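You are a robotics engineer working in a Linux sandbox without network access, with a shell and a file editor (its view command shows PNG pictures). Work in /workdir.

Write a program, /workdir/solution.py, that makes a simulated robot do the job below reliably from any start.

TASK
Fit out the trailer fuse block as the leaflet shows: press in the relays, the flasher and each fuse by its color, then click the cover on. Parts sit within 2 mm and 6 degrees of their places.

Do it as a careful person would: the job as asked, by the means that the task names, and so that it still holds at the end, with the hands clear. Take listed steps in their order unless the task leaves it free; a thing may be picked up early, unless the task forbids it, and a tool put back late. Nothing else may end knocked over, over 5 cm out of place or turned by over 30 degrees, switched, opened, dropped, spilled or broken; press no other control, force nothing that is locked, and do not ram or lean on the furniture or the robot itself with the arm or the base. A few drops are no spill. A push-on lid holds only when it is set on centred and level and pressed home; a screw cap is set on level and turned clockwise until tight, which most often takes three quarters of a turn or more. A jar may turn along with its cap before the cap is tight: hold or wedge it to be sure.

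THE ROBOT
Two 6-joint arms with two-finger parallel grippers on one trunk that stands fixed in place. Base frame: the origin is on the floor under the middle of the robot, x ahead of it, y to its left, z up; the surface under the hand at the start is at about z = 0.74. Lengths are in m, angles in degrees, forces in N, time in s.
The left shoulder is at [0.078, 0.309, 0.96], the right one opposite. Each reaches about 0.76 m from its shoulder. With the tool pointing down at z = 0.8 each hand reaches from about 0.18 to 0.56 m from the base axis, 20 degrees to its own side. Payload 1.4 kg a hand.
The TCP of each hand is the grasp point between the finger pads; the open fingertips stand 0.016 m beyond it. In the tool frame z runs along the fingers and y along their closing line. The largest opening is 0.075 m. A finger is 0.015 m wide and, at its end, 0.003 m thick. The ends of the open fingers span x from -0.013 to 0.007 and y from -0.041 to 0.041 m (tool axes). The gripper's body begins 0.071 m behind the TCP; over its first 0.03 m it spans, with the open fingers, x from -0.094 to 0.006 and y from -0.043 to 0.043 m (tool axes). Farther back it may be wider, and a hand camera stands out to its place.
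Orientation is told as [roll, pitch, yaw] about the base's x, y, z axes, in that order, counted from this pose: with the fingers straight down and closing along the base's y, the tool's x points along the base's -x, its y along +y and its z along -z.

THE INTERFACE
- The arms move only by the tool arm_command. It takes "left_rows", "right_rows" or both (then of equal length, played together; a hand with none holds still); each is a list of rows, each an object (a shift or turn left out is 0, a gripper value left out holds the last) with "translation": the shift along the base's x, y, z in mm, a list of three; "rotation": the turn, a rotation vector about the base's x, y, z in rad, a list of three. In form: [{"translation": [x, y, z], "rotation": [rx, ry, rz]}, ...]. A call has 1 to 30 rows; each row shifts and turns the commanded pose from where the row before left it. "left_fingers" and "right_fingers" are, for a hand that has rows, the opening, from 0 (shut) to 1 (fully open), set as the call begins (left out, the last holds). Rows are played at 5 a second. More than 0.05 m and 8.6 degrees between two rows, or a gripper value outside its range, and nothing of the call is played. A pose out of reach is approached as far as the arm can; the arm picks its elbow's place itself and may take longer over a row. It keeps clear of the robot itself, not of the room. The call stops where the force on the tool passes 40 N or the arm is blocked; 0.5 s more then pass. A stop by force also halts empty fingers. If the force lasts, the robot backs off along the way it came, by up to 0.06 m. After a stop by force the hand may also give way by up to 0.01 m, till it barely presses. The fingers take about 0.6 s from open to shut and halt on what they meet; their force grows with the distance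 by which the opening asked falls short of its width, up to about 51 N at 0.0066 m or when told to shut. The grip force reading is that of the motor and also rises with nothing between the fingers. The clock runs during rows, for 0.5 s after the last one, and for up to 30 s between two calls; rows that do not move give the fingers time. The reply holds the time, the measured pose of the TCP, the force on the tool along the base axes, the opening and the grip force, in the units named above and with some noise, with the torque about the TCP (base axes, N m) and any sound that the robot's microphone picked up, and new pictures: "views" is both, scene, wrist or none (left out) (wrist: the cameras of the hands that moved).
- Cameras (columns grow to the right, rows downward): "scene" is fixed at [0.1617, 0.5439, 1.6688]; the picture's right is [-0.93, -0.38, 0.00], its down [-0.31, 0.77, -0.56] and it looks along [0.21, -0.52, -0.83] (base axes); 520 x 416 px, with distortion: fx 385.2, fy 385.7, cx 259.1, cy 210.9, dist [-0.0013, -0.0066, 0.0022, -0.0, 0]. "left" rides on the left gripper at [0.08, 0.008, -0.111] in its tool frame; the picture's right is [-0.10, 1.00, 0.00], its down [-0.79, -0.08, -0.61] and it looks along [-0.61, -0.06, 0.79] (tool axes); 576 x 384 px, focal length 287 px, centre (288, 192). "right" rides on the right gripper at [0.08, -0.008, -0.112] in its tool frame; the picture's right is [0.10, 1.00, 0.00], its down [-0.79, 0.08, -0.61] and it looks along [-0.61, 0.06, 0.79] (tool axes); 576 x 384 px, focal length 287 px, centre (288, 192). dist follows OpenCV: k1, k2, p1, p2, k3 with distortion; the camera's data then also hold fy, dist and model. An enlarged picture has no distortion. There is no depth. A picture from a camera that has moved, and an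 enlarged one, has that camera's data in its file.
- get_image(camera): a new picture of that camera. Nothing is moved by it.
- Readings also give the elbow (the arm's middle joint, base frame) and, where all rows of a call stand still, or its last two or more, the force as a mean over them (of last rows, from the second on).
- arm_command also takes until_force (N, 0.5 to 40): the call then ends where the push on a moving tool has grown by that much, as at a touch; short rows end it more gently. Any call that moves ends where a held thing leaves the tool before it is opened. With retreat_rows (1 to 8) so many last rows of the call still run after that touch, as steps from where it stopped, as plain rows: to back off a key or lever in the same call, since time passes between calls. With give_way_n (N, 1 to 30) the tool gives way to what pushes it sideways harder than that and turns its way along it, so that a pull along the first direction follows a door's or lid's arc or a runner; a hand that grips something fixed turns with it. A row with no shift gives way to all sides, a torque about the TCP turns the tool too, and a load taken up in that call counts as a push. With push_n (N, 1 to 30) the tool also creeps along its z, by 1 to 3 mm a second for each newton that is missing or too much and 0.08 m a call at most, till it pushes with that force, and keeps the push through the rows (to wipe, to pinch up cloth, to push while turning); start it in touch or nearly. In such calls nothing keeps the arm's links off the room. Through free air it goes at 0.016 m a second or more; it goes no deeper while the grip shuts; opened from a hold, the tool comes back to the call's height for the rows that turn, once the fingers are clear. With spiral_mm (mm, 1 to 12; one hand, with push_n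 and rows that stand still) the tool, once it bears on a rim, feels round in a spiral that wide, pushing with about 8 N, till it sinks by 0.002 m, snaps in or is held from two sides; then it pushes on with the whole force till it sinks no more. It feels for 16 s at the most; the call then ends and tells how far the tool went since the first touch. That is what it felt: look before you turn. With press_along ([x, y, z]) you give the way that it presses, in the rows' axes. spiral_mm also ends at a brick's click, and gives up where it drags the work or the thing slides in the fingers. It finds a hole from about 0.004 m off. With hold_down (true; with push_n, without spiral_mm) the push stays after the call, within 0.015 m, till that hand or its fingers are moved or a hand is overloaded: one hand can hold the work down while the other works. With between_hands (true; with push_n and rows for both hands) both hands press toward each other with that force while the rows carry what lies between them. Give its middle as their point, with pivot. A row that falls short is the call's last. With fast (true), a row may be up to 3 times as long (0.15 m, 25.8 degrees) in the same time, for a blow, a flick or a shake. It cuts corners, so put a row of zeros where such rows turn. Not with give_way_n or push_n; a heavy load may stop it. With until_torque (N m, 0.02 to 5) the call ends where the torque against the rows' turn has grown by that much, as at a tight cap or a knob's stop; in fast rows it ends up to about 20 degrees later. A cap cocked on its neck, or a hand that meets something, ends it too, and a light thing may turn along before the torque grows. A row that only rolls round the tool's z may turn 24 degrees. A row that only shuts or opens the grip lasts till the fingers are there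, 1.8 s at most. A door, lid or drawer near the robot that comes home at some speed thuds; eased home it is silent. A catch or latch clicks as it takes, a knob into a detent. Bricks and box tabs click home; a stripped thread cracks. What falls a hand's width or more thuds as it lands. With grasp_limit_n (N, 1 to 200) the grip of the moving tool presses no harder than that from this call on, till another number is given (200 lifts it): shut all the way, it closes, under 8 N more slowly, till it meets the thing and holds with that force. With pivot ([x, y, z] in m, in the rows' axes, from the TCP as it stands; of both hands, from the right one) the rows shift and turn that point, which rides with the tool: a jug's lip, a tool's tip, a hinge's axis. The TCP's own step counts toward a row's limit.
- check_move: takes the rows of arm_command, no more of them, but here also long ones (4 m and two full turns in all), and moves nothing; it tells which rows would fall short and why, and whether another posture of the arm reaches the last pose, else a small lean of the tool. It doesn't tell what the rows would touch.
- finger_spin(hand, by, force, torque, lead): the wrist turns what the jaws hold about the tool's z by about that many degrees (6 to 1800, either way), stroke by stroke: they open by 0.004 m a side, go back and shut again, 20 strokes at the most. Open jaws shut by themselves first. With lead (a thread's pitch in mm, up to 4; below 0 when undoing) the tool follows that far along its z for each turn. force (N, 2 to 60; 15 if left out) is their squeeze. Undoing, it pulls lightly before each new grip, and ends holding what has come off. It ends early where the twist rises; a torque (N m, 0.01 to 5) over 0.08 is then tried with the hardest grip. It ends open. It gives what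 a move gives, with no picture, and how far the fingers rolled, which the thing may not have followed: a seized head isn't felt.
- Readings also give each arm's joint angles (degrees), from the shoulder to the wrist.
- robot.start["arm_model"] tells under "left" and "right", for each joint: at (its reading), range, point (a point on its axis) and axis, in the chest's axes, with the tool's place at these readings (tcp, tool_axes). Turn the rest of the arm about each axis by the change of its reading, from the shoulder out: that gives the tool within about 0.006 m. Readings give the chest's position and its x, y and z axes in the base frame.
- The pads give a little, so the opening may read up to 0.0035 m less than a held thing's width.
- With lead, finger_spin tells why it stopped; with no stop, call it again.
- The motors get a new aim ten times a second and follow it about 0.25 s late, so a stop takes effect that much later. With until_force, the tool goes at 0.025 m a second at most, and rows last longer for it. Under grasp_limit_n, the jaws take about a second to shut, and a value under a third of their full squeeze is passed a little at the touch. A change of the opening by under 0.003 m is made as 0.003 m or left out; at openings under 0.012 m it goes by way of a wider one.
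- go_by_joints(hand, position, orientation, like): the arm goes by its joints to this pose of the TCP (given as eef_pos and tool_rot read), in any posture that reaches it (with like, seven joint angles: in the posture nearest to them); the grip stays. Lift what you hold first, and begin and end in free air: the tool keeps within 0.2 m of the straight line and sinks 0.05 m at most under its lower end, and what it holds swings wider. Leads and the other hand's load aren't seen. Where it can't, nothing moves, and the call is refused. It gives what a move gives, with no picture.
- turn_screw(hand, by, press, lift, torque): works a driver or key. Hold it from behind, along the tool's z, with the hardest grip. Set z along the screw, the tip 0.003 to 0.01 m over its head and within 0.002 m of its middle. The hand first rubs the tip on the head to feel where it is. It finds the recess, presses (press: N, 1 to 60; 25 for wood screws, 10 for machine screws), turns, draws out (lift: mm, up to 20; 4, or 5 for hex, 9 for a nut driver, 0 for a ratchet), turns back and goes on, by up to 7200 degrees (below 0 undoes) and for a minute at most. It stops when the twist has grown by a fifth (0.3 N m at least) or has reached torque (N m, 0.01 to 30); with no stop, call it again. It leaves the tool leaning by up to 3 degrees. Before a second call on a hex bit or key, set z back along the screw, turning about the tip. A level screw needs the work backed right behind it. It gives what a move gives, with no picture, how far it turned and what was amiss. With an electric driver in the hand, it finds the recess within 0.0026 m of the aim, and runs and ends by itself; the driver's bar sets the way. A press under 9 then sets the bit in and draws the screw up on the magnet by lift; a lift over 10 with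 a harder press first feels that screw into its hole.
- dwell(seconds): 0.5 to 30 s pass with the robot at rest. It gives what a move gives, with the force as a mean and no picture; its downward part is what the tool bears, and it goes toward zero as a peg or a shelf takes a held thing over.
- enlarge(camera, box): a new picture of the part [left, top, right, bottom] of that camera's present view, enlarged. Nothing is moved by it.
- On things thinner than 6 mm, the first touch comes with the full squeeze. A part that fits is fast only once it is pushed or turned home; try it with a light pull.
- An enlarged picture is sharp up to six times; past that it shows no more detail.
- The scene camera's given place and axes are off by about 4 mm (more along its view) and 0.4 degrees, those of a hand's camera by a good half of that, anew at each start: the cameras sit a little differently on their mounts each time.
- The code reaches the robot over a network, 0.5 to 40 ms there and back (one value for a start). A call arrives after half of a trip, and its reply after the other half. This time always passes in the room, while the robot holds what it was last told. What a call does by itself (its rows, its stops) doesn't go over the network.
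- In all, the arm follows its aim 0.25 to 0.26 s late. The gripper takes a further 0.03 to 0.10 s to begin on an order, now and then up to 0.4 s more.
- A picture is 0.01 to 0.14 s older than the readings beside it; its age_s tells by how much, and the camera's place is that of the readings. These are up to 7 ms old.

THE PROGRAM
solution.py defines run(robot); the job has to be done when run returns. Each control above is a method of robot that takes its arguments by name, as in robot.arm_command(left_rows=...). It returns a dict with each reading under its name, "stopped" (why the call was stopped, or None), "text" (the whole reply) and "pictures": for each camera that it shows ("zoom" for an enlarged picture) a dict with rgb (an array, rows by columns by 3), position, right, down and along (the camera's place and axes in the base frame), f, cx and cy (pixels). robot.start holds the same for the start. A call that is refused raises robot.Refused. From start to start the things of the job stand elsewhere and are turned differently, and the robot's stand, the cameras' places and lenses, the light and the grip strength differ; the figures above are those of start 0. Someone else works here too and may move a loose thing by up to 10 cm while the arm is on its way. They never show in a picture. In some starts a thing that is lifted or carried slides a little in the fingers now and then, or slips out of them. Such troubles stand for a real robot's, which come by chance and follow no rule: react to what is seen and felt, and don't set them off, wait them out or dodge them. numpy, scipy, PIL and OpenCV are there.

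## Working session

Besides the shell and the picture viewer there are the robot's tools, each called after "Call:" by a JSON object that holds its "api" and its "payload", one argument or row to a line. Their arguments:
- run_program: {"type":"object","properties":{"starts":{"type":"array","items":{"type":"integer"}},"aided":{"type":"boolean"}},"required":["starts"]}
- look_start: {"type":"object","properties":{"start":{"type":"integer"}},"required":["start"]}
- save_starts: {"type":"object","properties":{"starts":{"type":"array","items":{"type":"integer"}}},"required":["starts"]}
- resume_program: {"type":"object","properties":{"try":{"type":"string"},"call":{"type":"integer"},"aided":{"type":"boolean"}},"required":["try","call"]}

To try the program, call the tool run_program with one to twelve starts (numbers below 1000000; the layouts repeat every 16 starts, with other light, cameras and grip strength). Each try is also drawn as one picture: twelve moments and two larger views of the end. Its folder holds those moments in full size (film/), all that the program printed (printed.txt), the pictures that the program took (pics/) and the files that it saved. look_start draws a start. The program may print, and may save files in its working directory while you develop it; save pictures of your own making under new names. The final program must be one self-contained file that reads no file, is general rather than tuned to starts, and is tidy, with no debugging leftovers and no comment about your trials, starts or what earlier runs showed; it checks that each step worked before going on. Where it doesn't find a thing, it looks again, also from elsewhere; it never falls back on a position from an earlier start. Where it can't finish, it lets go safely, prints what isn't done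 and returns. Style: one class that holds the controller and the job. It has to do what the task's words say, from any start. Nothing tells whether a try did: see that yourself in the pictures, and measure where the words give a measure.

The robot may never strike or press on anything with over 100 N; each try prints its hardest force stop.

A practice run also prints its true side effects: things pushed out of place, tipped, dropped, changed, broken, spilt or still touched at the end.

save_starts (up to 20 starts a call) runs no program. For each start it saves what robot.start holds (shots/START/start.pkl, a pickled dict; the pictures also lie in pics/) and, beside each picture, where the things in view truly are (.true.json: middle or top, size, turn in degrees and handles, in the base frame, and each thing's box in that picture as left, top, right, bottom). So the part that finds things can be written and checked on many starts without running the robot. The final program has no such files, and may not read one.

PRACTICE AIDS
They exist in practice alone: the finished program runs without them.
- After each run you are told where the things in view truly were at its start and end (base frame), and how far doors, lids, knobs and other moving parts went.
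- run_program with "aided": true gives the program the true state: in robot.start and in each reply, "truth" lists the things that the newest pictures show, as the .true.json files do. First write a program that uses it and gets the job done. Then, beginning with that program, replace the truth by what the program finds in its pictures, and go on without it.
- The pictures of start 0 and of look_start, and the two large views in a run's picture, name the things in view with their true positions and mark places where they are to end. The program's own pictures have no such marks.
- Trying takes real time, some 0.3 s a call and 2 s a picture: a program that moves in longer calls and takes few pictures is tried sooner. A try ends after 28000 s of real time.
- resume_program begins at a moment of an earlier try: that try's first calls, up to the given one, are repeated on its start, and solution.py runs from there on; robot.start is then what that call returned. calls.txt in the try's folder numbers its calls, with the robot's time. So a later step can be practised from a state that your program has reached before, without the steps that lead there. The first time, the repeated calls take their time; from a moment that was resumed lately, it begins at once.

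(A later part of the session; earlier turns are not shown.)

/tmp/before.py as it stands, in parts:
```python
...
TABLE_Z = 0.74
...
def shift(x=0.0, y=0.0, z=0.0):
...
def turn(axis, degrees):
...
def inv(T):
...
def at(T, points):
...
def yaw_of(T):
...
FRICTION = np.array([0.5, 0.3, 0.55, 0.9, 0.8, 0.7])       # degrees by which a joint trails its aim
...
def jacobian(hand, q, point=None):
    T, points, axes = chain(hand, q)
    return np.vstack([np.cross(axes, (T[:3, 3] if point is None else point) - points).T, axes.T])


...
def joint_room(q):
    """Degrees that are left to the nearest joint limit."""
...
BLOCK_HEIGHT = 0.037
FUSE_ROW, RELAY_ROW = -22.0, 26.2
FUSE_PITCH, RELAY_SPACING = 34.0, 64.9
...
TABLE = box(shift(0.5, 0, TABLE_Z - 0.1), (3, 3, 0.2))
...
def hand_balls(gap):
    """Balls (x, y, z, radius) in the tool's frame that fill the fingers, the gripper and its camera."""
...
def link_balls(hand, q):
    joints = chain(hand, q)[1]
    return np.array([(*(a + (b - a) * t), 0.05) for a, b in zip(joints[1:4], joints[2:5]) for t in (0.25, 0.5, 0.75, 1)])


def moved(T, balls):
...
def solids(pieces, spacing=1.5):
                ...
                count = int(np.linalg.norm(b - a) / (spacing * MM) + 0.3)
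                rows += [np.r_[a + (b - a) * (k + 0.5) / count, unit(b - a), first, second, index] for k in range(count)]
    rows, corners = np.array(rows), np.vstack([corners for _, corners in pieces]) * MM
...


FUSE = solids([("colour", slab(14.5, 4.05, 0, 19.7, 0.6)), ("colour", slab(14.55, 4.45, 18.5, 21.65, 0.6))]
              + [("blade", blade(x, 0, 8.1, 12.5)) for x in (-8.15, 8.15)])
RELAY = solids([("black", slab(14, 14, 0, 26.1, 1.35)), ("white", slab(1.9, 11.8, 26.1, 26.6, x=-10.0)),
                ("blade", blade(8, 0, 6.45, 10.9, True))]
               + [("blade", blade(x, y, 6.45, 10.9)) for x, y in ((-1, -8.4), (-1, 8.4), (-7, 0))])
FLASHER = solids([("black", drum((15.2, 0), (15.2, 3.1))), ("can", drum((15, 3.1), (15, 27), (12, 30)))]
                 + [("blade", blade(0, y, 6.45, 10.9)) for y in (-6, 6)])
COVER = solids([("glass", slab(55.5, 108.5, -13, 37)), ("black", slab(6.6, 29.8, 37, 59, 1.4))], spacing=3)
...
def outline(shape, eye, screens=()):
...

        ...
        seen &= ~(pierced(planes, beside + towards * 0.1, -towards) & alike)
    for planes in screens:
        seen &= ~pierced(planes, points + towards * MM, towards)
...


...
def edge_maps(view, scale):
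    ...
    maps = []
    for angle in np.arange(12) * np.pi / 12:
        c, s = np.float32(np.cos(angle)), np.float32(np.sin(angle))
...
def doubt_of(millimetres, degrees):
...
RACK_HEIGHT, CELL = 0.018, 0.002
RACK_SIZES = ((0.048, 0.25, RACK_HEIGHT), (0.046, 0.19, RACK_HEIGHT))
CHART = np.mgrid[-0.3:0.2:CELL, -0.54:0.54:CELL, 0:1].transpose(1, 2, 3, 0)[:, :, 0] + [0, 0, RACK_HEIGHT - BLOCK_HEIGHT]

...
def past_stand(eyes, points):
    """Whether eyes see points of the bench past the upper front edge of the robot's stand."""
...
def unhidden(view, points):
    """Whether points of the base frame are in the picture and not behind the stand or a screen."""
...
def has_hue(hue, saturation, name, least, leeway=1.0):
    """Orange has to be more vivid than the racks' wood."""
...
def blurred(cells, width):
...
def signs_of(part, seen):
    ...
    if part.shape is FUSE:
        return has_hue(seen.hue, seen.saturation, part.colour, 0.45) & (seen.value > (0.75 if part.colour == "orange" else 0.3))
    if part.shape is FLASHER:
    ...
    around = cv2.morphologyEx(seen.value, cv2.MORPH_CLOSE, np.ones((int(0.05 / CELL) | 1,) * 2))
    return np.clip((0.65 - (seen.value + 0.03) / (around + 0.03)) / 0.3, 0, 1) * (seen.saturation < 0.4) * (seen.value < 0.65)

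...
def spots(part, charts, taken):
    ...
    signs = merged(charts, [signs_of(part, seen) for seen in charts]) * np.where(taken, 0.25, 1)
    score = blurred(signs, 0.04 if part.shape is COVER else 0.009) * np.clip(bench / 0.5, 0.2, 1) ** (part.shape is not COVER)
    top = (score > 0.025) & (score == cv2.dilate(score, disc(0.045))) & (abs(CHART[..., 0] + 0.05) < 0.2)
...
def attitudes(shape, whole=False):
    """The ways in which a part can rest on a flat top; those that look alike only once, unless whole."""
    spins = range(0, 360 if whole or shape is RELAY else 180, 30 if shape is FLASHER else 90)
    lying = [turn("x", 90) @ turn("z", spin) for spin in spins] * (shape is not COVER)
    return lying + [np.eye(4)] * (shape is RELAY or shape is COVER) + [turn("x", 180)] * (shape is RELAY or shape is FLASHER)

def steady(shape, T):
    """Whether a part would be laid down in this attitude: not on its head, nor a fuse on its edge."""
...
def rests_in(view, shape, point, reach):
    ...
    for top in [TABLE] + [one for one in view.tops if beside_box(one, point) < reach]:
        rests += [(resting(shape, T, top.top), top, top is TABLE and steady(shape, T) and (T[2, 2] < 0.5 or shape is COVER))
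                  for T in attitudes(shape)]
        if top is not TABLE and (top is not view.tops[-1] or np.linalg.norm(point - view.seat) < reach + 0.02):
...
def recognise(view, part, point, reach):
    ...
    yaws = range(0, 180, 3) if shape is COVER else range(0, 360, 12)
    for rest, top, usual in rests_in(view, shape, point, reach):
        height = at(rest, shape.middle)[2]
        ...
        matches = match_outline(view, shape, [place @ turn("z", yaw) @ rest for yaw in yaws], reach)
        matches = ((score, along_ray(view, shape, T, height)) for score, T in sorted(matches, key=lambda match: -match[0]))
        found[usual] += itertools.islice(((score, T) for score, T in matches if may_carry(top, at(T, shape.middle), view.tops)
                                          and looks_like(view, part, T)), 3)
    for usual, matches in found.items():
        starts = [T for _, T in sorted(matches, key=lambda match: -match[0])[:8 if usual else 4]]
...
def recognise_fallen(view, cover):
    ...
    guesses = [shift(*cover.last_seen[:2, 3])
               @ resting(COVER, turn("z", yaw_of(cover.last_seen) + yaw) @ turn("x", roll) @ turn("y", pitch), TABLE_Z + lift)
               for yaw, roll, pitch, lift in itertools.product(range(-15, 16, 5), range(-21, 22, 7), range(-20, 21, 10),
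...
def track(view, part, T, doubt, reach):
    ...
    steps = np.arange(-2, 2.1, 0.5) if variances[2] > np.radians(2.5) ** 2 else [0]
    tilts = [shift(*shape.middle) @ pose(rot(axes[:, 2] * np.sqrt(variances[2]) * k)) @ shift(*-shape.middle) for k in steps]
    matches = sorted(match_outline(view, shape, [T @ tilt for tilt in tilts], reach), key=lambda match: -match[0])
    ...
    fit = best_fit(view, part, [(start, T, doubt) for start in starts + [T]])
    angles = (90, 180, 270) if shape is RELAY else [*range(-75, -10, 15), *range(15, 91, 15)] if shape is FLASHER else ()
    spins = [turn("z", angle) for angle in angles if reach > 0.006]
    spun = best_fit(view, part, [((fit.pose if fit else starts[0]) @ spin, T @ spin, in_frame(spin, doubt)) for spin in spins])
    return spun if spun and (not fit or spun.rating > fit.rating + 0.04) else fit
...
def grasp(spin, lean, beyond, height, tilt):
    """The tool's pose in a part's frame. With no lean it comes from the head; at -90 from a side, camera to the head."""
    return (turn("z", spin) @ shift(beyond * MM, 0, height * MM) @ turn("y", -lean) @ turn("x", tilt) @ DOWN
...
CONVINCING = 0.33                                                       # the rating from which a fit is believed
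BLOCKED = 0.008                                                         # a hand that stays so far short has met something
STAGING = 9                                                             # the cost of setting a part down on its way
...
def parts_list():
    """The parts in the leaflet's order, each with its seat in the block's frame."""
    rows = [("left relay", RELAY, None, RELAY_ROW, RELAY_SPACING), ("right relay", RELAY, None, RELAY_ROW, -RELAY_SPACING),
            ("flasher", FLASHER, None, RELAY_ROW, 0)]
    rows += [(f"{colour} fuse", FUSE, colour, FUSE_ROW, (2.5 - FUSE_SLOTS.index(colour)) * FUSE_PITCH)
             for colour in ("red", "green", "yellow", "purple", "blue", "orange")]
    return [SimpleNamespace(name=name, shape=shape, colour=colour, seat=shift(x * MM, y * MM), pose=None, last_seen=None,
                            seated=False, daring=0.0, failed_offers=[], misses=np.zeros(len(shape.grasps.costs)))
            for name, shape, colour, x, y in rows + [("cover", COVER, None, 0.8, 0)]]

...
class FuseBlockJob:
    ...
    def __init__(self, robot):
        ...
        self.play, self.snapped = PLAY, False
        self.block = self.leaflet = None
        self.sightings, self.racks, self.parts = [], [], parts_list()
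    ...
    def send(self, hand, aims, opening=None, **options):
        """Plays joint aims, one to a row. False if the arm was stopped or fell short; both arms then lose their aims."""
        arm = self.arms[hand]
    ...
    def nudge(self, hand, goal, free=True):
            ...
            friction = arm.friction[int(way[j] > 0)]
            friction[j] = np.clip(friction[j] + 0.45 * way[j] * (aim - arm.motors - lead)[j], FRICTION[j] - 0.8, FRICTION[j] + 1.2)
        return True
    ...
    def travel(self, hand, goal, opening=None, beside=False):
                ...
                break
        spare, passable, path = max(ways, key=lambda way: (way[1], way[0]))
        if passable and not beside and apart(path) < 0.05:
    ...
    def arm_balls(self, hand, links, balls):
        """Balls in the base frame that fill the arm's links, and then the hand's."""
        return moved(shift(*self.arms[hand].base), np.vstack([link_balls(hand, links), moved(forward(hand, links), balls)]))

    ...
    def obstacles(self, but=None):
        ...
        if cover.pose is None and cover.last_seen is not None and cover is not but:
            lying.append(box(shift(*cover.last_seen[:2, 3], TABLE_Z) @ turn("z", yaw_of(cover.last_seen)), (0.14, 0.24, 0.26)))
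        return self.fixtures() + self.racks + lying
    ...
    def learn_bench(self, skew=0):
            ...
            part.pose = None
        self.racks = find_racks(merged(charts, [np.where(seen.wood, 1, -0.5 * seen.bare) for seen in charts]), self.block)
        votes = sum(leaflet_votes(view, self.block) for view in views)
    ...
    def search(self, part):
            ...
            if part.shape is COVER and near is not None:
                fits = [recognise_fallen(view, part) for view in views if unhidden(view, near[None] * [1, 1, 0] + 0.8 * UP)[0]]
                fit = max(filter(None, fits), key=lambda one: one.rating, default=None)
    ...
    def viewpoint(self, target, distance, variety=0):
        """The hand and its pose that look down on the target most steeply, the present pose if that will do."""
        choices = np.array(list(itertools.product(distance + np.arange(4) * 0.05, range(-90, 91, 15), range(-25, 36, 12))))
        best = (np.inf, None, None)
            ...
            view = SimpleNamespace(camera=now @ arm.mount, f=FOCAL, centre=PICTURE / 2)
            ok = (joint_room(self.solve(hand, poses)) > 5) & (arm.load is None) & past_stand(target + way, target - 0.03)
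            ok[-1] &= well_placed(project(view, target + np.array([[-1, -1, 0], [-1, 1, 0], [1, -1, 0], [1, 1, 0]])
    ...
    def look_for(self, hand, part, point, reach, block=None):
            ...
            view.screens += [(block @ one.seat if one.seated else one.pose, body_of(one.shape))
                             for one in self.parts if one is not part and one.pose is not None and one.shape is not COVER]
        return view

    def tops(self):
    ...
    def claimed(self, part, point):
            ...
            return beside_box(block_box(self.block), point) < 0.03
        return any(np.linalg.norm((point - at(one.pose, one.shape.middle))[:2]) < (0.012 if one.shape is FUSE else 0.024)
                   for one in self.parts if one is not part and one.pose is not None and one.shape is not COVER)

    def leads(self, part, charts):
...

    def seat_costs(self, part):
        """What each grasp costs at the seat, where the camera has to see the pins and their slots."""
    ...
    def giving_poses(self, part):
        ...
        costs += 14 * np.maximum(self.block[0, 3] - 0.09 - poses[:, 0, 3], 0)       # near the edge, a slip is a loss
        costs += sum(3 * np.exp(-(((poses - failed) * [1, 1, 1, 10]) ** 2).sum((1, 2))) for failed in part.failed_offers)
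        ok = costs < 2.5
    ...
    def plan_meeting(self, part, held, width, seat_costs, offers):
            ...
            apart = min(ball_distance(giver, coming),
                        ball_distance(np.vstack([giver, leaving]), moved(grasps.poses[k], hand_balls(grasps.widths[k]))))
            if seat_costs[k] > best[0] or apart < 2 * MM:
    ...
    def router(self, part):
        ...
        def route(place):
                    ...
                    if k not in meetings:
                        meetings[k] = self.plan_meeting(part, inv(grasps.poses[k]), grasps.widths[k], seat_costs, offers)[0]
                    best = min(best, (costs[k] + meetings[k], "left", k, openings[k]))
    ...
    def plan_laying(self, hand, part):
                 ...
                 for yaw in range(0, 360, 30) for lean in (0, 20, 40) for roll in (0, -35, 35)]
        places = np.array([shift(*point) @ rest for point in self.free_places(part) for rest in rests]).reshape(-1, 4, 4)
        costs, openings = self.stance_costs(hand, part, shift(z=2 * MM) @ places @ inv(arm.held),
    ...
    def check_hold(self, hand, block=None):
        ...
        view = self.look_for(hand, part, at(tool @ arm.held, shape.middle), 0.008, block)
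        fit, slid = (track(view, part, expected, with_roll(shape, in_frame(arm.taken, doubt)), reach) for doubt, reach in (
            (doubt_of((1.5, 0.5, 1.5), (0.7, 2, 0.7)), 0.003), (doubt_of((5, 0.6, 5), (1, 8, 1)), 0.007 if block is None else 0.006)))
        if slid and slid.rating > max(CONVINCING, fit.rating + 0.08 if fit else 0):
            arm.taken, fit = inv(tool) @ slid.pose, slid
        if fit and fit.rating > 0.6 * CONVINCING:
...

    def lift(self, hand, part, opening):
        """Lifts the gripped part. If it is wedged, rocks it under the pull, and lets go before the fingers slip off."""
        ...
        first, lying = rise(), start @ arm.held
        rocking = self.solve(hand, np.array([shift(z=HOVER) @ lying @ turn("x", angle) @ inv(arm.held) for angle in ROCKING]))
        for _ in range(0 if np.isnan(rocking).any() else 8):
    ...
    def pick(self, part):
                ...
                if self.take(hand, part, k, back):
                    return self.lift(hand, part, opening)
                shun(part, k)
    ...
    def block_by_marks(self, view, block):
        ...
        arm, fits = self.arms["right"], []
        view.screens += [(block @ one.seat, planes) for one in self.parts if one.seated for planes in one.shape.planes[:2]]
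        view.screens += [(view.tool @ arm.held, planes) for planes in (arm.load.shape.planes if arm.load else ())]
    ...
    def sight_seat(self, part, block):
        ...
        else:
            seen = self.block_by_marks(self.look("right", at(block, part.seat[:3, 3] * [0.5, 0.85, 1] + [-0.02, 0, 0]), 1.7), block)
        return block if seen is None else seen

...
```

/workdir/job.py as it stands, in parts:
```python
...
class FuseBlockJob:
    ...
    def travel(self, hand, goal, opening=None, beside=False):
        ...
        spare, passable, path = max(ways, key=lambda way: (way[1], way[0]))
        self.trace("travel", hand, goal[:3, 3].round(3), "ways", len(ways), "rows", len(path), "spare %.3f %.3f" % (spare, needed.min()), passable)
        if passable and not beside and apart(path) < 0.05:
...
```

```bash
cd /workdir && cat > /tmp/tidy.py <<'E'
import glob
def sub(a,b):
    hits=[f for f in glob.glob('/workdir/src/*.py') if a in open(f).read()]
    assert len(hits)==1,(hits,a)
    s=open(hits[0]).read(); assert s.count(a)==1,a
    open(hits[0],'w').write(s.replace(a,b))
def brk(line_part, at, indent):
    """break before `at` inside the unique text line_part"""
    assert line_part.count(' '+at)==1,(line_part,at)
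    sub(line_part,line_part.replace(' '+at,'\n'+' '*indent+at))
brk("zip(joints[1:4], joints[2:5]) for t in (0.25","for t",21)
brk("first, second, index] for k in range(count)]","for k",25)
sub("CHART = np.mgrid[-0.3:0.2:CELL, -0.54:0.54:CELL, 0:1].transpose(1, 2, 3, 0)[:, :, 0] + [0, 0, RACK_HEIGHT - BLOCK_HEIGHT]",
    "CHART = (np.mgrid[-0.3:0.2:CELL, -0.54:0.54:CELL, 0:1].transpose(1, 2, 3, 0)[:, :, 0]\n         + [0, 0, RACK_HEIGHT - BLOCK_HEIGHT])")
sub('''return has_hue(seen.hue, seen.saturation, part.colour, 0.45) & (seen.value > (0.75 if part.colour == "orange" else 0.3))''',
    '''return (has_hue(seen.hue, seen.saturation, part.colour, 0.45)\n                & (seen.value > (0.75 if part.colour == "orange" else 0.3)))''')
sub("return np.clip((0.65 - (seen.value + 0.03) / (around + 0.03)) / 0.3, 0, 1) * (seen.saturation < 0.4) * (seen.value < 0.65)",
    "return (np.clip((0.65 - (seen.value + 0.03) / (around + 0.03)) / 0.3, 0, 1)\n            * (seen.saturation < 0.4) * (seen.value < 0.65))")
sub("score = blurred(signs, 0.04 if part.shape is COVER else 0.009) * np.clip(bench / 0.5, 0.2, 1) ** (part.shape is not COVER)",
    "score = (blurred(signs, 0.04 if part.shape is COVER else 0.009)\n             * np.clip(bench / 0.5, 0.2, 1) ** (part.shape is not COVER))")
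sub('''return lying + [np.eye(4)] * (shape is RELAY or shape is COVER) + [turn("x", 180)] * (shape is RELAY or shape is FLASHER)''',
    '''return (lying + [np.eye(4)] * (shape is RELAY or shape is COVER)\n            + [turn("x", 180)] * (shape is RELAY or shape is FLASHER))''')
sub('''(resting(shape, T, top.top), top, top is TABLE and steady(shape, T) and (T[2, 2] < 0.5 or shape is COVER))
                  for T in attitudes(shape)]''','''(resting(shape, T, top.top), top,
                   top is TABLE and steady(shape, T) and (T[2, 2] < 0.5 or shape is COVER)) for T in attitudes(shape)]''')
brk("along_ray(view, shape, T, height)) for score, T in sorted(matches","for score",19)
sub('''((score, T) for score, T in matches if may_carry(top, at(T, shape.middle), view.tops)
                                          and looks_like(view, part, T)), 3)''','''((score, T) for score, T in matches
                                          if may_carry(top, at(T, shape.middle), view.tops)
                                          and looks_like(view, part, T)), 3)''')
brk('''@ turn("y", pitch), TABLE_Z + lift)''',"TABLE_Z",25)
brk("@ shift(*-shape.middle) for k in steps]","for k",13)
sub("angles = (90, 180, 270) if shape is RELAY else [*range(-75, -10, 15), *range(15, 91, 15)] if shape is FLASHER else ()",
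    "angles = ((90, 180, 270) if shape is RELAY\n              else [*range(-75, -10, 15), *range(15, 91, 15)] if shape is FLASHER else ())")
brk("in_frame(spin, doubt)) for spin in spins])","for spin",33)
sub("With no lean it comes from the head; at -90 from a side, camera to the head.","At no lean it comes from the head; at -90 from a side, camera to the head.")
sub("# a hand that stays so far short has met something","# a hand so far short has met something")
sub('''RELAY_ROW, RELAY_SPACING), ("right relay", RELAY, None, RELAY_ROW, -RELAY_SPACING),
''','''RELAY_ROW, RELAY_SPACING),
            ("right relay", RELAY, None, RELAY_ROW, -RELAY_SPACING),
''')
sub('''pose=None, last_seen=None,
                            seated=False, daring=0.0, failed_offers=[], misses=''','''pose=None,
                            last_seen=None, seated=False, daring=0.0, failed_offers=[],
                            misses=''')
sub("Plays joint aims, one to a row. False if the arm was stopped or fell short; both arms then lose their aims.","Plays joint aims, a row each. False if the arm was stopped or fell short; both arms then lose their aims.")
brk("lead)[j], FRICTION[j] - 0.8, FRICTION[j] + 1.2)","FRICTION[j] - 0.8",34)
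brk("moved(shift(*self.arms[hand].base), np.vstack([link_balls","np.vstack",21)
brk('''yaw_of(cover.last_seen)), (0.14, 0.24, 0.26)))''',"(0.14",29)
brk("for seen in charts]), self.block)","self.block",32)
brk("recognise_fallen(view, part) for view in views if unhidden(","if unhidden",24)
brk("range(-90, 91, 15), range(-25, 36, 12))))","range(-25",50)
sub("ok = (joint_room(self.solve(hand, poses)) > 5) & (arm.load is None) & past_stand(target + way, target - 0.03)",
    "ok = ((joint_room(self.solve(hand, poses)) > 5) & (arm.load is None)\n                  & past_stand(target + way, target - 0.03))")
sub("for one in self.parts if one is not part and one.pose is not None and one.shape is not COVER]\n        return view",
    "for one in self.parts\n                             if one is not part and one.pose is not None and one.shape is not COVER]\n        return view")
sub('''[:2]) < (0.012 if one.shape is FUSE else 0.024)
''','''[:2])
                   < (0.012 if one.shape is FUSE else 0.024)
''')
brk(".sum((1, 2))) for failed in part.failed_offers)","for failed",21)
brk("np.vstack([giver, leaving]), moved(grasps.poses[k], hand_balls(","moved",38)
brk("inv(grasps.poses[k]), grasps.widths[k], seat_costs, offers)[0]","seat_costs",56)
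brk("for point in self.free_places(part) for rest in rests]).reshape","for rest",27)
sub('''        fit, slid = (track(view, part, expected, with_roll(shape, in_frame(arm.taken, doubt)), reach) for doubt, reach in (
            (doubt_of((1.5, 0.5, 1.5), (0.7, 2, 0.7)), 0.003), (doubt_of((5, 0.6, 5), (1, 8, 1)), 0.007 if block is None else 0.006)))
''','''        fit, slid = (track(view, part, expected, with_roll(shape, in_frame(arm.taken, doubt)), reach)
                     for doubt, reach in ((doubt_of((1.5, 0.5, 1.5), (0.7, 2, 0.7)), 0.003),
                                          (doubt_of((5, 0.6, 5), (1, 8, 1)), 0.007 if block is None else 0.006)))
''')
brk("@ inv(arm.held) for angle in ROCKING]))","for angle",45)
brk("(block @ one.seat, planes) for one in self.parts if one.seated for planes in","for planes",25)
sub('''            seen = self.block_by_marks(self.look("right", at(block, part.seat[:3, 3] * [0.5, 0.85, 1] + [-0.02, 0, 0]), 1.7), block)
''','''            aim = at(block, part.seat[:3, 3] * [0.5, 0.85, 1] + [-0.02, 0, 0])
            seen = self.block_by_marks(self.look("right", aim, 1.7), block)
''')
sub("def lift(self, hand, part, opening)","def lift(self, hand, opening)")
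sub("self.lift(hand, part, opening)","self.lift(hand, opening)")
sub("        spare, passable, path = max(","        _, passable, path = max(")
sub('''"spare %.3f %.3f" % (spare, needed.min())''','''"needed %.3f" % needed.min()''')
E
python3 /tmp/tidy.py && python3 final.py && python3 lint.py | tr '\n' ';'; echo; python3 - <<'E'
import ast,difflib
a=ast.unparse(ast.parse(open('/tmp/before.py').read())).split('\n'); b=ast.unparse(ast.parse(open('/workdir/final_solution.py').read())).split('\n')
print('\n'.join(l[:150] for l in difflib.unified_diff(a,b,n=0,lineterm='') if l[0] in '+-'))
E
grep -n "lift(" mock.py dbg.py mksol.py drop*.py
```

```text
2197 lines
unused def __init__;['FuseBlockJob'];
--- 
+++ 
-    """The tool's pose in a part's frame. With no lean it comes from the head; at -90 from a side, camera to the head."""
+    """The tool's pose in a part's frame. At no lean it comes from the head; at -90 from a side, camera to the head."""
-        """Plays joint aims, one to a row. False if the arm was stopped or fell short; both arms then lose their aims."""
+        """Plays joint aims, a row each. False if the arm was stopped or fell short; both arms then lose their aims."""
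-        spare, passable, path = max(ways, key=lambda way: (way[1], way[0]))
+        _, passable, path = max(ways, key=lambda way: (way[1], way[0]))
-    def lift(self, hand, part, opening):
+    def lift(self, hand, opening):
-                    return self.lift(hand, part, opening)
+                    return self.lift(hand, opening)
-            seen = self.block_by_marks(self.look('right', at(block, part.seat[:3, 3] * [0.5, 0.85, 1] + [-0.02, 0, 0]), 1.7), block)
+            aim = at(block, part.seat[:3, 3] * [0.5, 0.85, 1] + [-0.02, 0, 0])
+            seen = self.block_by_marks(self.look('right', aim, 1.7), block)
```

```bash
cd /workdir && cp -r src src_054 && cp final_solution.py solution.py && cp final_solution.py final_054.py
```

```text
(no output)
```

Call:
{"api": "run_program", "payload": {
  "starts": [180,181,182,183]
}}

```text
start 180: the program ran to its end; ended at 943 s after 827 calls; force stops 0; side effects: none; picture: runs/054_start180/film.png
truly, at the start (base frame, m): maxi fuse middle [0.373, 0.107, 0.744], turned -95.0 degrees; maxi fuse middle [0.238, 0.266, 0.744], turned -180.0 degrees; maxi fuse middle [0.255, 0.054, 0.744], turned -159.0 degrees; maxi fuse middle [0.26, 0.118, 0.744], turned -106.0 degrees; maxi fuse middle [0.373, 0.22, 0.744], turned 110.0 degrees; maxi fuse middle [0.314, -0.063, 0.744], turned -28.0 degrees; cube relay middle [0.547, 0.243, 0.754], turned 91.0 degrees; cube relay middle [0.513, 0.177, 0.754], turned -100.0 degrees; flasher can middle [0.507, 0.09, 0.755], turned 75.0 degrees; fuse cover middle [0.392, -0.409, 0.776], turned -113.0 degrees; fuse leaflet middle [0.681, 0.178, 0.873], turned -89.0 degrees
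truly, at the end (base frame, m): maxi fuse middle [0.427, 0.005, 0.781], turned 90.0 degrees; maxi fuse middle [0.427, -0.029, 0.781], turned 90.0 degrees; maxi fuse middle [0.428, -0.063, 0.781], turned 90.0 degrees; maxi fuse middle [0.427, -0.097, 0.781], turned 90.0 degrees; maxi fuse middle [0.427, -0.131, 0.781], turned 90.0 degrees; maxi fuse middle [0.427, -0.165, 0.781], turned 90.0 degrees; cube relay middle [0.475, -0.015, 0.784], turned -90.0 degrees; cube relay middle [0.475, -0.145, 0.784], turned -89.0 degrees; flasher can middle [0.475, -0.08, 0.786], turned 90.0 degrees; fuse cover middle [0.45, -0.08, 0.8], turned -90.0 degrees; motor leaflet middle [0.666, -0.3, 0.873], turned 90.0 degrees; fuse leaflet middle [0.681, 0.178, 0.873], turned -89.0 degrees
left relay: the grasp missed
left relay: it isn't where it was seen
All parts are pressed in and the cover is on.

start 181: the program ran to its end; ended at 930 s after 806 calls; force stops 0; side effects: none; picture: runs/054_start181/film.png
truly, at the start (base frame, m): maxi fuse middle [0.289, 0.106, 0.744], turned 0.0 degrees; maxi fuse middle [0.365, 0.227, 0.744], turned -142.0 degrees; maxi fuse middle [0.384, -0.112, 0.744], turned 73.0 degrees; maxi fuse middle [0.428, 0.125, 0.744], turned -14.0 degrees; maxi fuse middle [0.305, 0.205, 0.744], turned -102.0 degrees; maxi fuse middle [0.383, 0.005, 0.763], turned -85.0 degrees; cube relay middle [0.469, 0.228, 0.754], turned -165.0 degrees; cube relay middle [0.584, 0.11, 0.754], turned -156.0 degrees; flasher can middle [0.533, 0.024, 0.755], turned -105.0 degrees; fuse cover middle [0.422, -0.45, 0.776], turned -18.0 degrees
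truly, at the end (base frame, m): maxi fuse middle [0.477, -0.095, 0.781], turned 90.0 degrees; maxi fuse middle [0.477, -0.129, 0.781], turned 90.0 degrees; maxi fuse middle [0.477, -0.163, 0.781], turned 90.0 degrees; maxi fuse middle [0.477, -0.197, 0.781], turned 90.0 degrees; maxi fuse middle [0.477, -0.231, 0.781], turned 90.0 degrees; maxi fuse middle [0.477, -0.265, 0.781], turned -90.0 degrees; cube relay middle [0.525, -0.115, 0.784], turned -89.0 degrees; cube relay middle [0.525, -0.245, 0.784], turned -91.0 degrees; flasher can middle [0.525, -0.18, 0.786], turned 88.0 degrees; fuse cover middle [0.5, -0.18, 0.8], turned 90.0 degrees
purple fuse: it is wedged fast
purple fuse: it is wedged fast
purple fuse: it is wedged fast
All parts are pressed in and the cover is on.

start 182: the program ran to its end; ended at 941 s after 816 calls; force stops 0; side effects: none; picture: runs/054_start182/film.png
truly, at the start (base frame, m): maxi fuse middle [0.256, 0.015, 0.744], turned 32.0 degrees; maxi fuse middle [0.395, 0.22, 0.744], turned -98.0 degrees; maxi fuse middle [0.346, -0.189, 0.744], turned 37.0 degrees; maxi fuse middle [0.247, -0.064, 0.744], turned 19.0 degrees; maxi fuse middle [0.357, 0.106, 0.744], turned 170.0 degrees; maxi fuse middle [0.356, -0.106, 0.744], turned -32.0 degrees; cube relay middle [0.5, 0.148, 0.754], turned 126.0 degrees; cube relay middle [0.435, 0.085, 0.765], turned -90.0 degrees; flasher can middle [0.495, 0.039, 0.755], turned 156.0 degrees; fuse cover middle [0.372, -0.413, 0.776], turned -2.0 degrees; fuse leaflet middle [0.651, 0.074, 0.873], turned -88.0 degrees
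truly, at the end (base frame, m): maxi fuse middle [0.427, -0.095, 0.781], turned 90.0 degrees; maxi fuse middle [0.427, -0.129, 0.781], turned -90.0 degrees; maxi fuse middle [0.427, -0.163, 0.781], turned 90.0 degrees; maxi fuse middle [0.427, -0.197, 0.781], turned 90.0 degrees; maxi fuse middle [0.427, -0.231, 0.781], turned 90.0 degrees; maxi fuse middle [0.427, -0.265, 0.781], turned 90.0 degrees; cube relay middle [0.475, -0.115, 0.784], turned -89.0 degrees; cube relay middle [0.475, -0.245, 0.784], turned -90.0 degrees; flasher can middle [0.475, -0.18, 0.786], turned -87.0 degrees; fuse cover middle [0.45, -0.18, 0.8], turned 90.0 degrees; motor leaflet middle [0.666, -0.4, 0.873], turned 90.0 degrees; fuse leaflet middle [0.651, 0.074, 0.873], turned -88.0 degrees
flasher: the left hand didn't get to the meeting
flasher: it slipped out of the fingers
green fuse: the right hand couldn't take it
purple fuse: it isn't where it was seen
orange fuse: the right hand couldn't take it
All parts are pressed in and the cover is on.

start 183: the program ran to its end; ended at 831 s after 741 calls; force stops 0; side effects: none; picture: runs/054_start183/film.png
truly, at the start (base frame, m): maxi fuse middle [0.266, 0.131, 0.744], turned 6.0 degrees; maxi fuse middle [0.381, 0.311, 0.744], turned -103.0 degrees; maxi fuse middle [0.295, -0.032, 0.744], turned -110.0 degrees; maxi fuse middle [0.3, 0.187, 0.744], turned -44.0 degrees; maxi fuse middle [0.412, 0.057, 0.744], turned -3.0 degrees; maxi fuse middle [0.285, 0.071, 0.744], turned -166.0 degrees; cube relay middle [0.528, 0.293, 0.754], turned -135.0 degrees; cube relay middle [0.441, 0.157, 0.754], turned 134.0 degrees; flasher can middle [0.446, 0.267, 0.755], turned 70.0 degrees; fuse cover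 middle [0.432, -0.452, 0.776], turned 136.0 degrees
truly, at the end (base frame, m): maxi fuse middle [0.477, -0.045, 0.781], turned 90.0 degrees; maxi fuse middle [0.478, -0.079, 0.781], turned 90.0 degrees; maxi fuse middle [0.478, -0.113, 0.781], turned 90.0 degrees; maxi fuse middle [0.477, -0.147, 0.781], turned 90.0 degrees; maxi fuse middle [0.477, -0.181, 0.781], turned 90.0 degrees; maxi fuse middle [0.477, -0.215, 0.781], turned 90.0 degrees; cube relay middle [0.525, -0.065, 0.784], turned -90.0 degrees; cube relay middle [0.525, -0.195, 0.784], turned -90.0 degrees; flasher can middle [0.525, -0.13, 0.786], turned 88.0 degrees; fuse cover middle [0.5, -0.13, 0.8], turned 90.0 degrees
All parts are pressed in and the cover is on.
```

View /workdir/runs/054_start182/film.png

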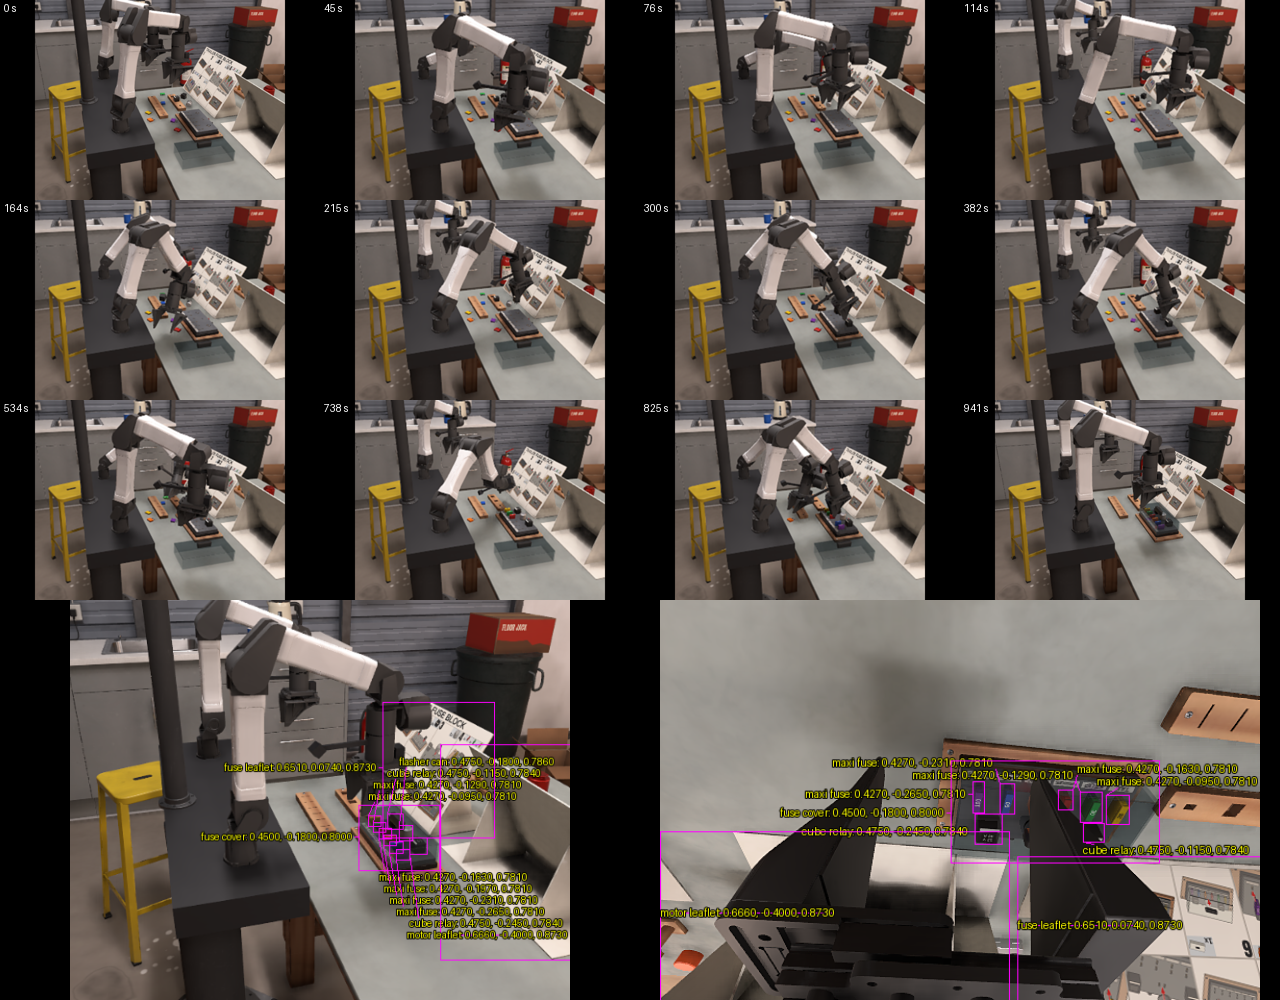

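```bash
cd /workdir && ls runs/054_start182 runs/054_start182/film; cat runs/054_start182/printed.txt | head; grep -n -i "thud\|stopped" runs/054_start18*/calls.txt | head -20; sed -n 300,303p runs/054_start182/calls.txt | cut -c1-300
```

```text
runs/054_start182:
calls.txt
film
film.png
pics
printed.txt
solution.py

runs/054_start182/film:
00_0s.png
01_45s.png
02_76s.png
03_114s.png
04_164s.png
05_215s.png
06_300s.png
07_382s.png
08_534s.png
09_738s.png
10_825s.png
11_941s.png
flasher: the left hand didn't get to the meeting
flasher: it slipped out of the fingers
green fuse: the right hand couldn't take it
purple fuse: it isn't where it was seen
orange fuse: the right hand couldn't take it
All parts are pressed in and the cover is on.
300 380.7 s arm_command
301 381.6 s arm_command
302 382.4 s arm_command
303 383.8 s arm_command
```

```bash
cd /workdir && rm -rf runs/054_*/pics
```

```text
(no output)
```

Call:
{"api": "run_program", "payload": {
  "starts": [184,185,186,187]
}}

```text
start 184: the program ran to its end; ended at 825 s after 739 calls; force stops 0; side effects: none; picture: runs/055_start184/film.png
truly, at the start (base frame, m): maxi fuse middle [0.315, 0.041, 0.763], turned -90.0 degrees; maxi fuse middle [0.243, 0.218, 0.744], turned 28.0 degrees; maxi fuse middle [0.267, -0.057, 0.744], turned -167.0 degrees; maxi fuse middle [0.232, 0.109, 0.744], turned 128.0 degrees; maxi fuse middle [0.42, 0.262, 0.744], turned 140.0 degrees; maxi fuse middle [0.235, 0.007, 0.744], turned -174.0 degrees; cube relay middle [0.493, 0.092, 0.754], turned -19.0 degrees; cube relay middle [0.435, 0.085, 0.765], turned -90.0 degrees; flasher can middle [0.505, -0.025, 0.755], turned -6.0 degrees; fuse cover middle [0.421, -0.456, 0.776], turned -143.0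 degrees; fuse leaflet middle [0.679, 0.065, 0.873], turned -84.0 degrees
truly, at the end (base frame, m): maxi fuse middle [0.427, -0.095, 0.781], turned -90.0 degrees; maxi fuse middle [0.427, -0.129, 0.781], turned 90.0 degrees; maxi fuse middle [0.427, -0.163, 0.781], turned 90.0 degrees; maxi fuse middle [0.427, -0.197, 0.781], turned 90.0 degrees; maxi fuse middle [0.427, -0.231, 0.781], turned 90.0 degrees; maxi fuse middle [0.427, -0.265, 0.781], turned 90.0 degrees; cube relay middle [0.475, -0.115, 0.784], turned -90.0 degrees; cube relay middle [0.475, -0.245, 0.784], turned -90.0 degrees; flasher can middle [0.475, -0.18, 0.786], turned 92.0 degrees; fuse cover middle [0.45, -0.18, 0.8], turned -90.0 degrees; motor leaflet middle [0.666, -0.4, 0.873], turned 90.0 degrees
All parts are pressed in and the cover is on.

start 185: the program ran to its end; ended at 833 s after 785 calls; force stops 0; side effects: none; picture: runs/055_start185/film.png
truly, at the start (base frame, m): maxi fuse middle [0.527, -0.13, 0.744], turned 175.0 degrees; maxi fuse middle [0.536, 0.107, 0.744], turned 149.0 degrees; maxi fuse middle [0.465, -0.135, 0.763], turned -90.0 degrees; maxi fuse middle [0.384, -0.008, 0.744], turned 159.0 degrees; maxi fuse middle [0.525, 0.039, 0.744], turned 79.0 degrees; maxi fuse middle [0.403, -0.213, 0.744], turned -63.0 degrees; cube relay middle [0.585, 0.047, 0.765], turned -90.0 degrees; cube relay middle [0.585, -0.015, 0.765], turned -90.0 degrees; flasher can middle [0.422, -0.314, 0.755], turned -129.0 degrees; fuse cover middle [0.541, -0.548, 0.776], turned 42.0 degrees
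truly, at the end (base frame, m): maxi fuse middle [0.576, -0.195, 0.782], turned 90.0 degrees; maxi fuse middle [0.577, -0.229, 0.781], turned 90.0 degrees; maxi fuse middle [0.577, -0.263, 0.781], turned -90.0 degrees; maxi fuse middle [0.577, -0.297, 0.781], turned 90.0 degrees; maxi fuse middle [0.577, -0.331, 0.781], turned 90.0 degrees; maxi fuse middle [0.577, -0.365, 0.781], turned 90.0 degrees; cube relay middle [0.625, -0.215, 0.784], turned -90.0 degrees; cube relay middle [0.625, -0.345, 0.784], turned -90.0 degrees; flasher can middle [0.625, -0.28, 0.786], turned 88.0 degrees; fuse cover middle [0.6, -0.28, 0.8], turned 90.0 degrees
yellow fuse: the grasp missed
orange fuse: it isn't where it was seen
All parts are pressed in and the cover is on.

start 186: the program ran to its end; ended at 1001 s after 897 calls; force stops 0; side effects: none; picture: runs/055_start186/film.png
truly, at the start (base frame, m): maxi fuse middle [0.303, -0.017, 0.744], turned -140.0 degrees; maxi fuse middle [0.307, 0.217, 0.744], turned -37.0 degrees; maxi fuse middle [0.287, -0.152, 0.744], turned -10.0 degrees; maxi fuse middle [0.308, 0.045, 0.744], turned -44.0 degrees; maxi fuse middle [0.287, 0.139, 0.744], turned 174.0 degrees; maxi fuse middle [0.384, -0.215, 0.744], turned -39.0 degrees; cube relay middle [0.542, 0.206, 0.754], turned -21.0 degrees; cube relay middle [0.573, 0.084, 0.754], turned 7.0 degrees; flasher can middle [0.304, -0.218, 0.755], turned -5.0 degrees; fuse cover middle [0.429, -0.573, 0.776], turned -162.0 degrees
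truly, at the end (base frame, m): maxi fuse middle [0.477, -0.095, 0.781], turned 90.0 degrees; maxi fuse middle [0.477, -0.129, 0.781], turned 90.0 degrees; maxi fuse middle [0.476, -0.163, 0.782], turned 90.0 degrees; maxi fuse middle [0.477, -0.197, 0.781], turned 90.0 degrees; maxi fuse middle [0.477, -0.231, 0.781], turned 90.0 degrees; maxi fuse middle [0.477, -0.265, 0.781], turned 90.0 degrees; cube relay middle [0.525, -0.245, 0.783], turned -90.0 degrees; cube relay middle [0.525, -0.115, 0.784], turned -90.0 degrees; flasher can middle [0.525, -0.18, 0.786], turned -90.0 degrees; fuse cover middle [0.5, -0.18, 0.8], turned -90.0 degrees
All parts are pressed in and the cover is on.

start 187: the program ran to its end; ended at 822 s after 757 calls; force stops 0; side effects: none; picture: runs/055_start187/film.png
truly, at the start (base frame, m): maxi fuse middle [0.395, -0.09, 0.744], turned -147.0 degrees; maxi fuse middle [0.3, 0.21, 0.744], turned 70.0 degrees; maxi fuse middle [0.286, -0.143, 0.744], turned 128.0 degrees; maxi fuse middle [0.29, 0.039, 0.744], turned -27.0 degrees; maxi fuse middle [0.298, 0.125, 0.744], turned 163.0 degrees; maxi fuse middle [0.29, -0.048, 0.744], turned -108.0 degrees; cube relay middle [0.409, 0.053, 0.754], turned 6.0 degrees; cube relay middle [0.485, 0.085, 0.765], turned -90.0 degrees; flasher can middle [0.558, 0.185, 0.755], turned -148.0 degrees; fuse cover middle [0.459, -0.48, 0.776], turned 129.0 degrees
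truly, at the end (base frame, m): maxi fuse middle [0.477, -0.095, 0.781], turned 90.0 degrees; maxi fuse middle [0.477, -0.129, 0.781], turned 90.0 degrees; maxi fuse middle [0.477, -0.163, 0.781], turned 90.0 degrees; maxi fuse middle [0.477, -0.197, 0.781], turned 90.0 degrees; maxi fuse middle [0.476, -0.231, 0.782], turned 90.0 degrees; maxi fuse middle [0.477, -0.265, 0.781], turned 90.0 degrees; cube relay middle [0.525, -0.115, 0.784], turned -89.0 degrees; cube relay middle [0.525, -0.245, 0.784], turned -89.0 degrees; flasher can middle [0.525, -0.18, 0.786], turned 90.0 degrees; fuse cover middle [0.5, -0.18, 0.8], turned 90.0 degrees
All parts are pressed in and the cover is on.
```

```bash
cd /workdir && ls runs/055_start186/pics | tail -8
```

```text
929_zoom.json
929_zoom.png
932_zoom.json
932_zoom.png
945_zoom.json
945_zoom.png
946_right.json
946_right.png
```

View /workdir/runs/055_start186/film.png

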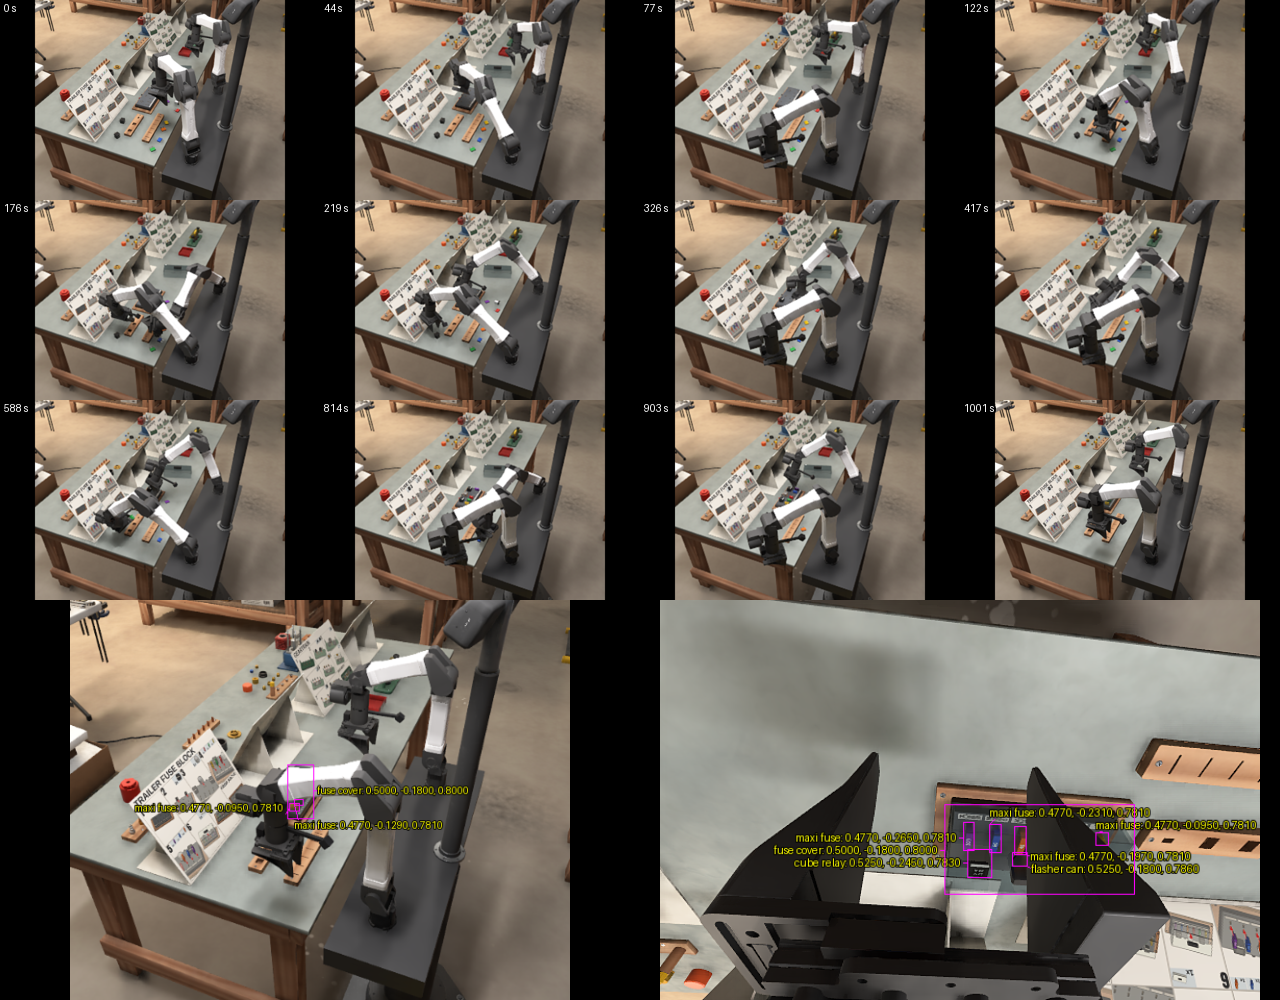

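```bash
cd /workdir && rm -rf runs/055_*/pics
```

```text
(no output)
```

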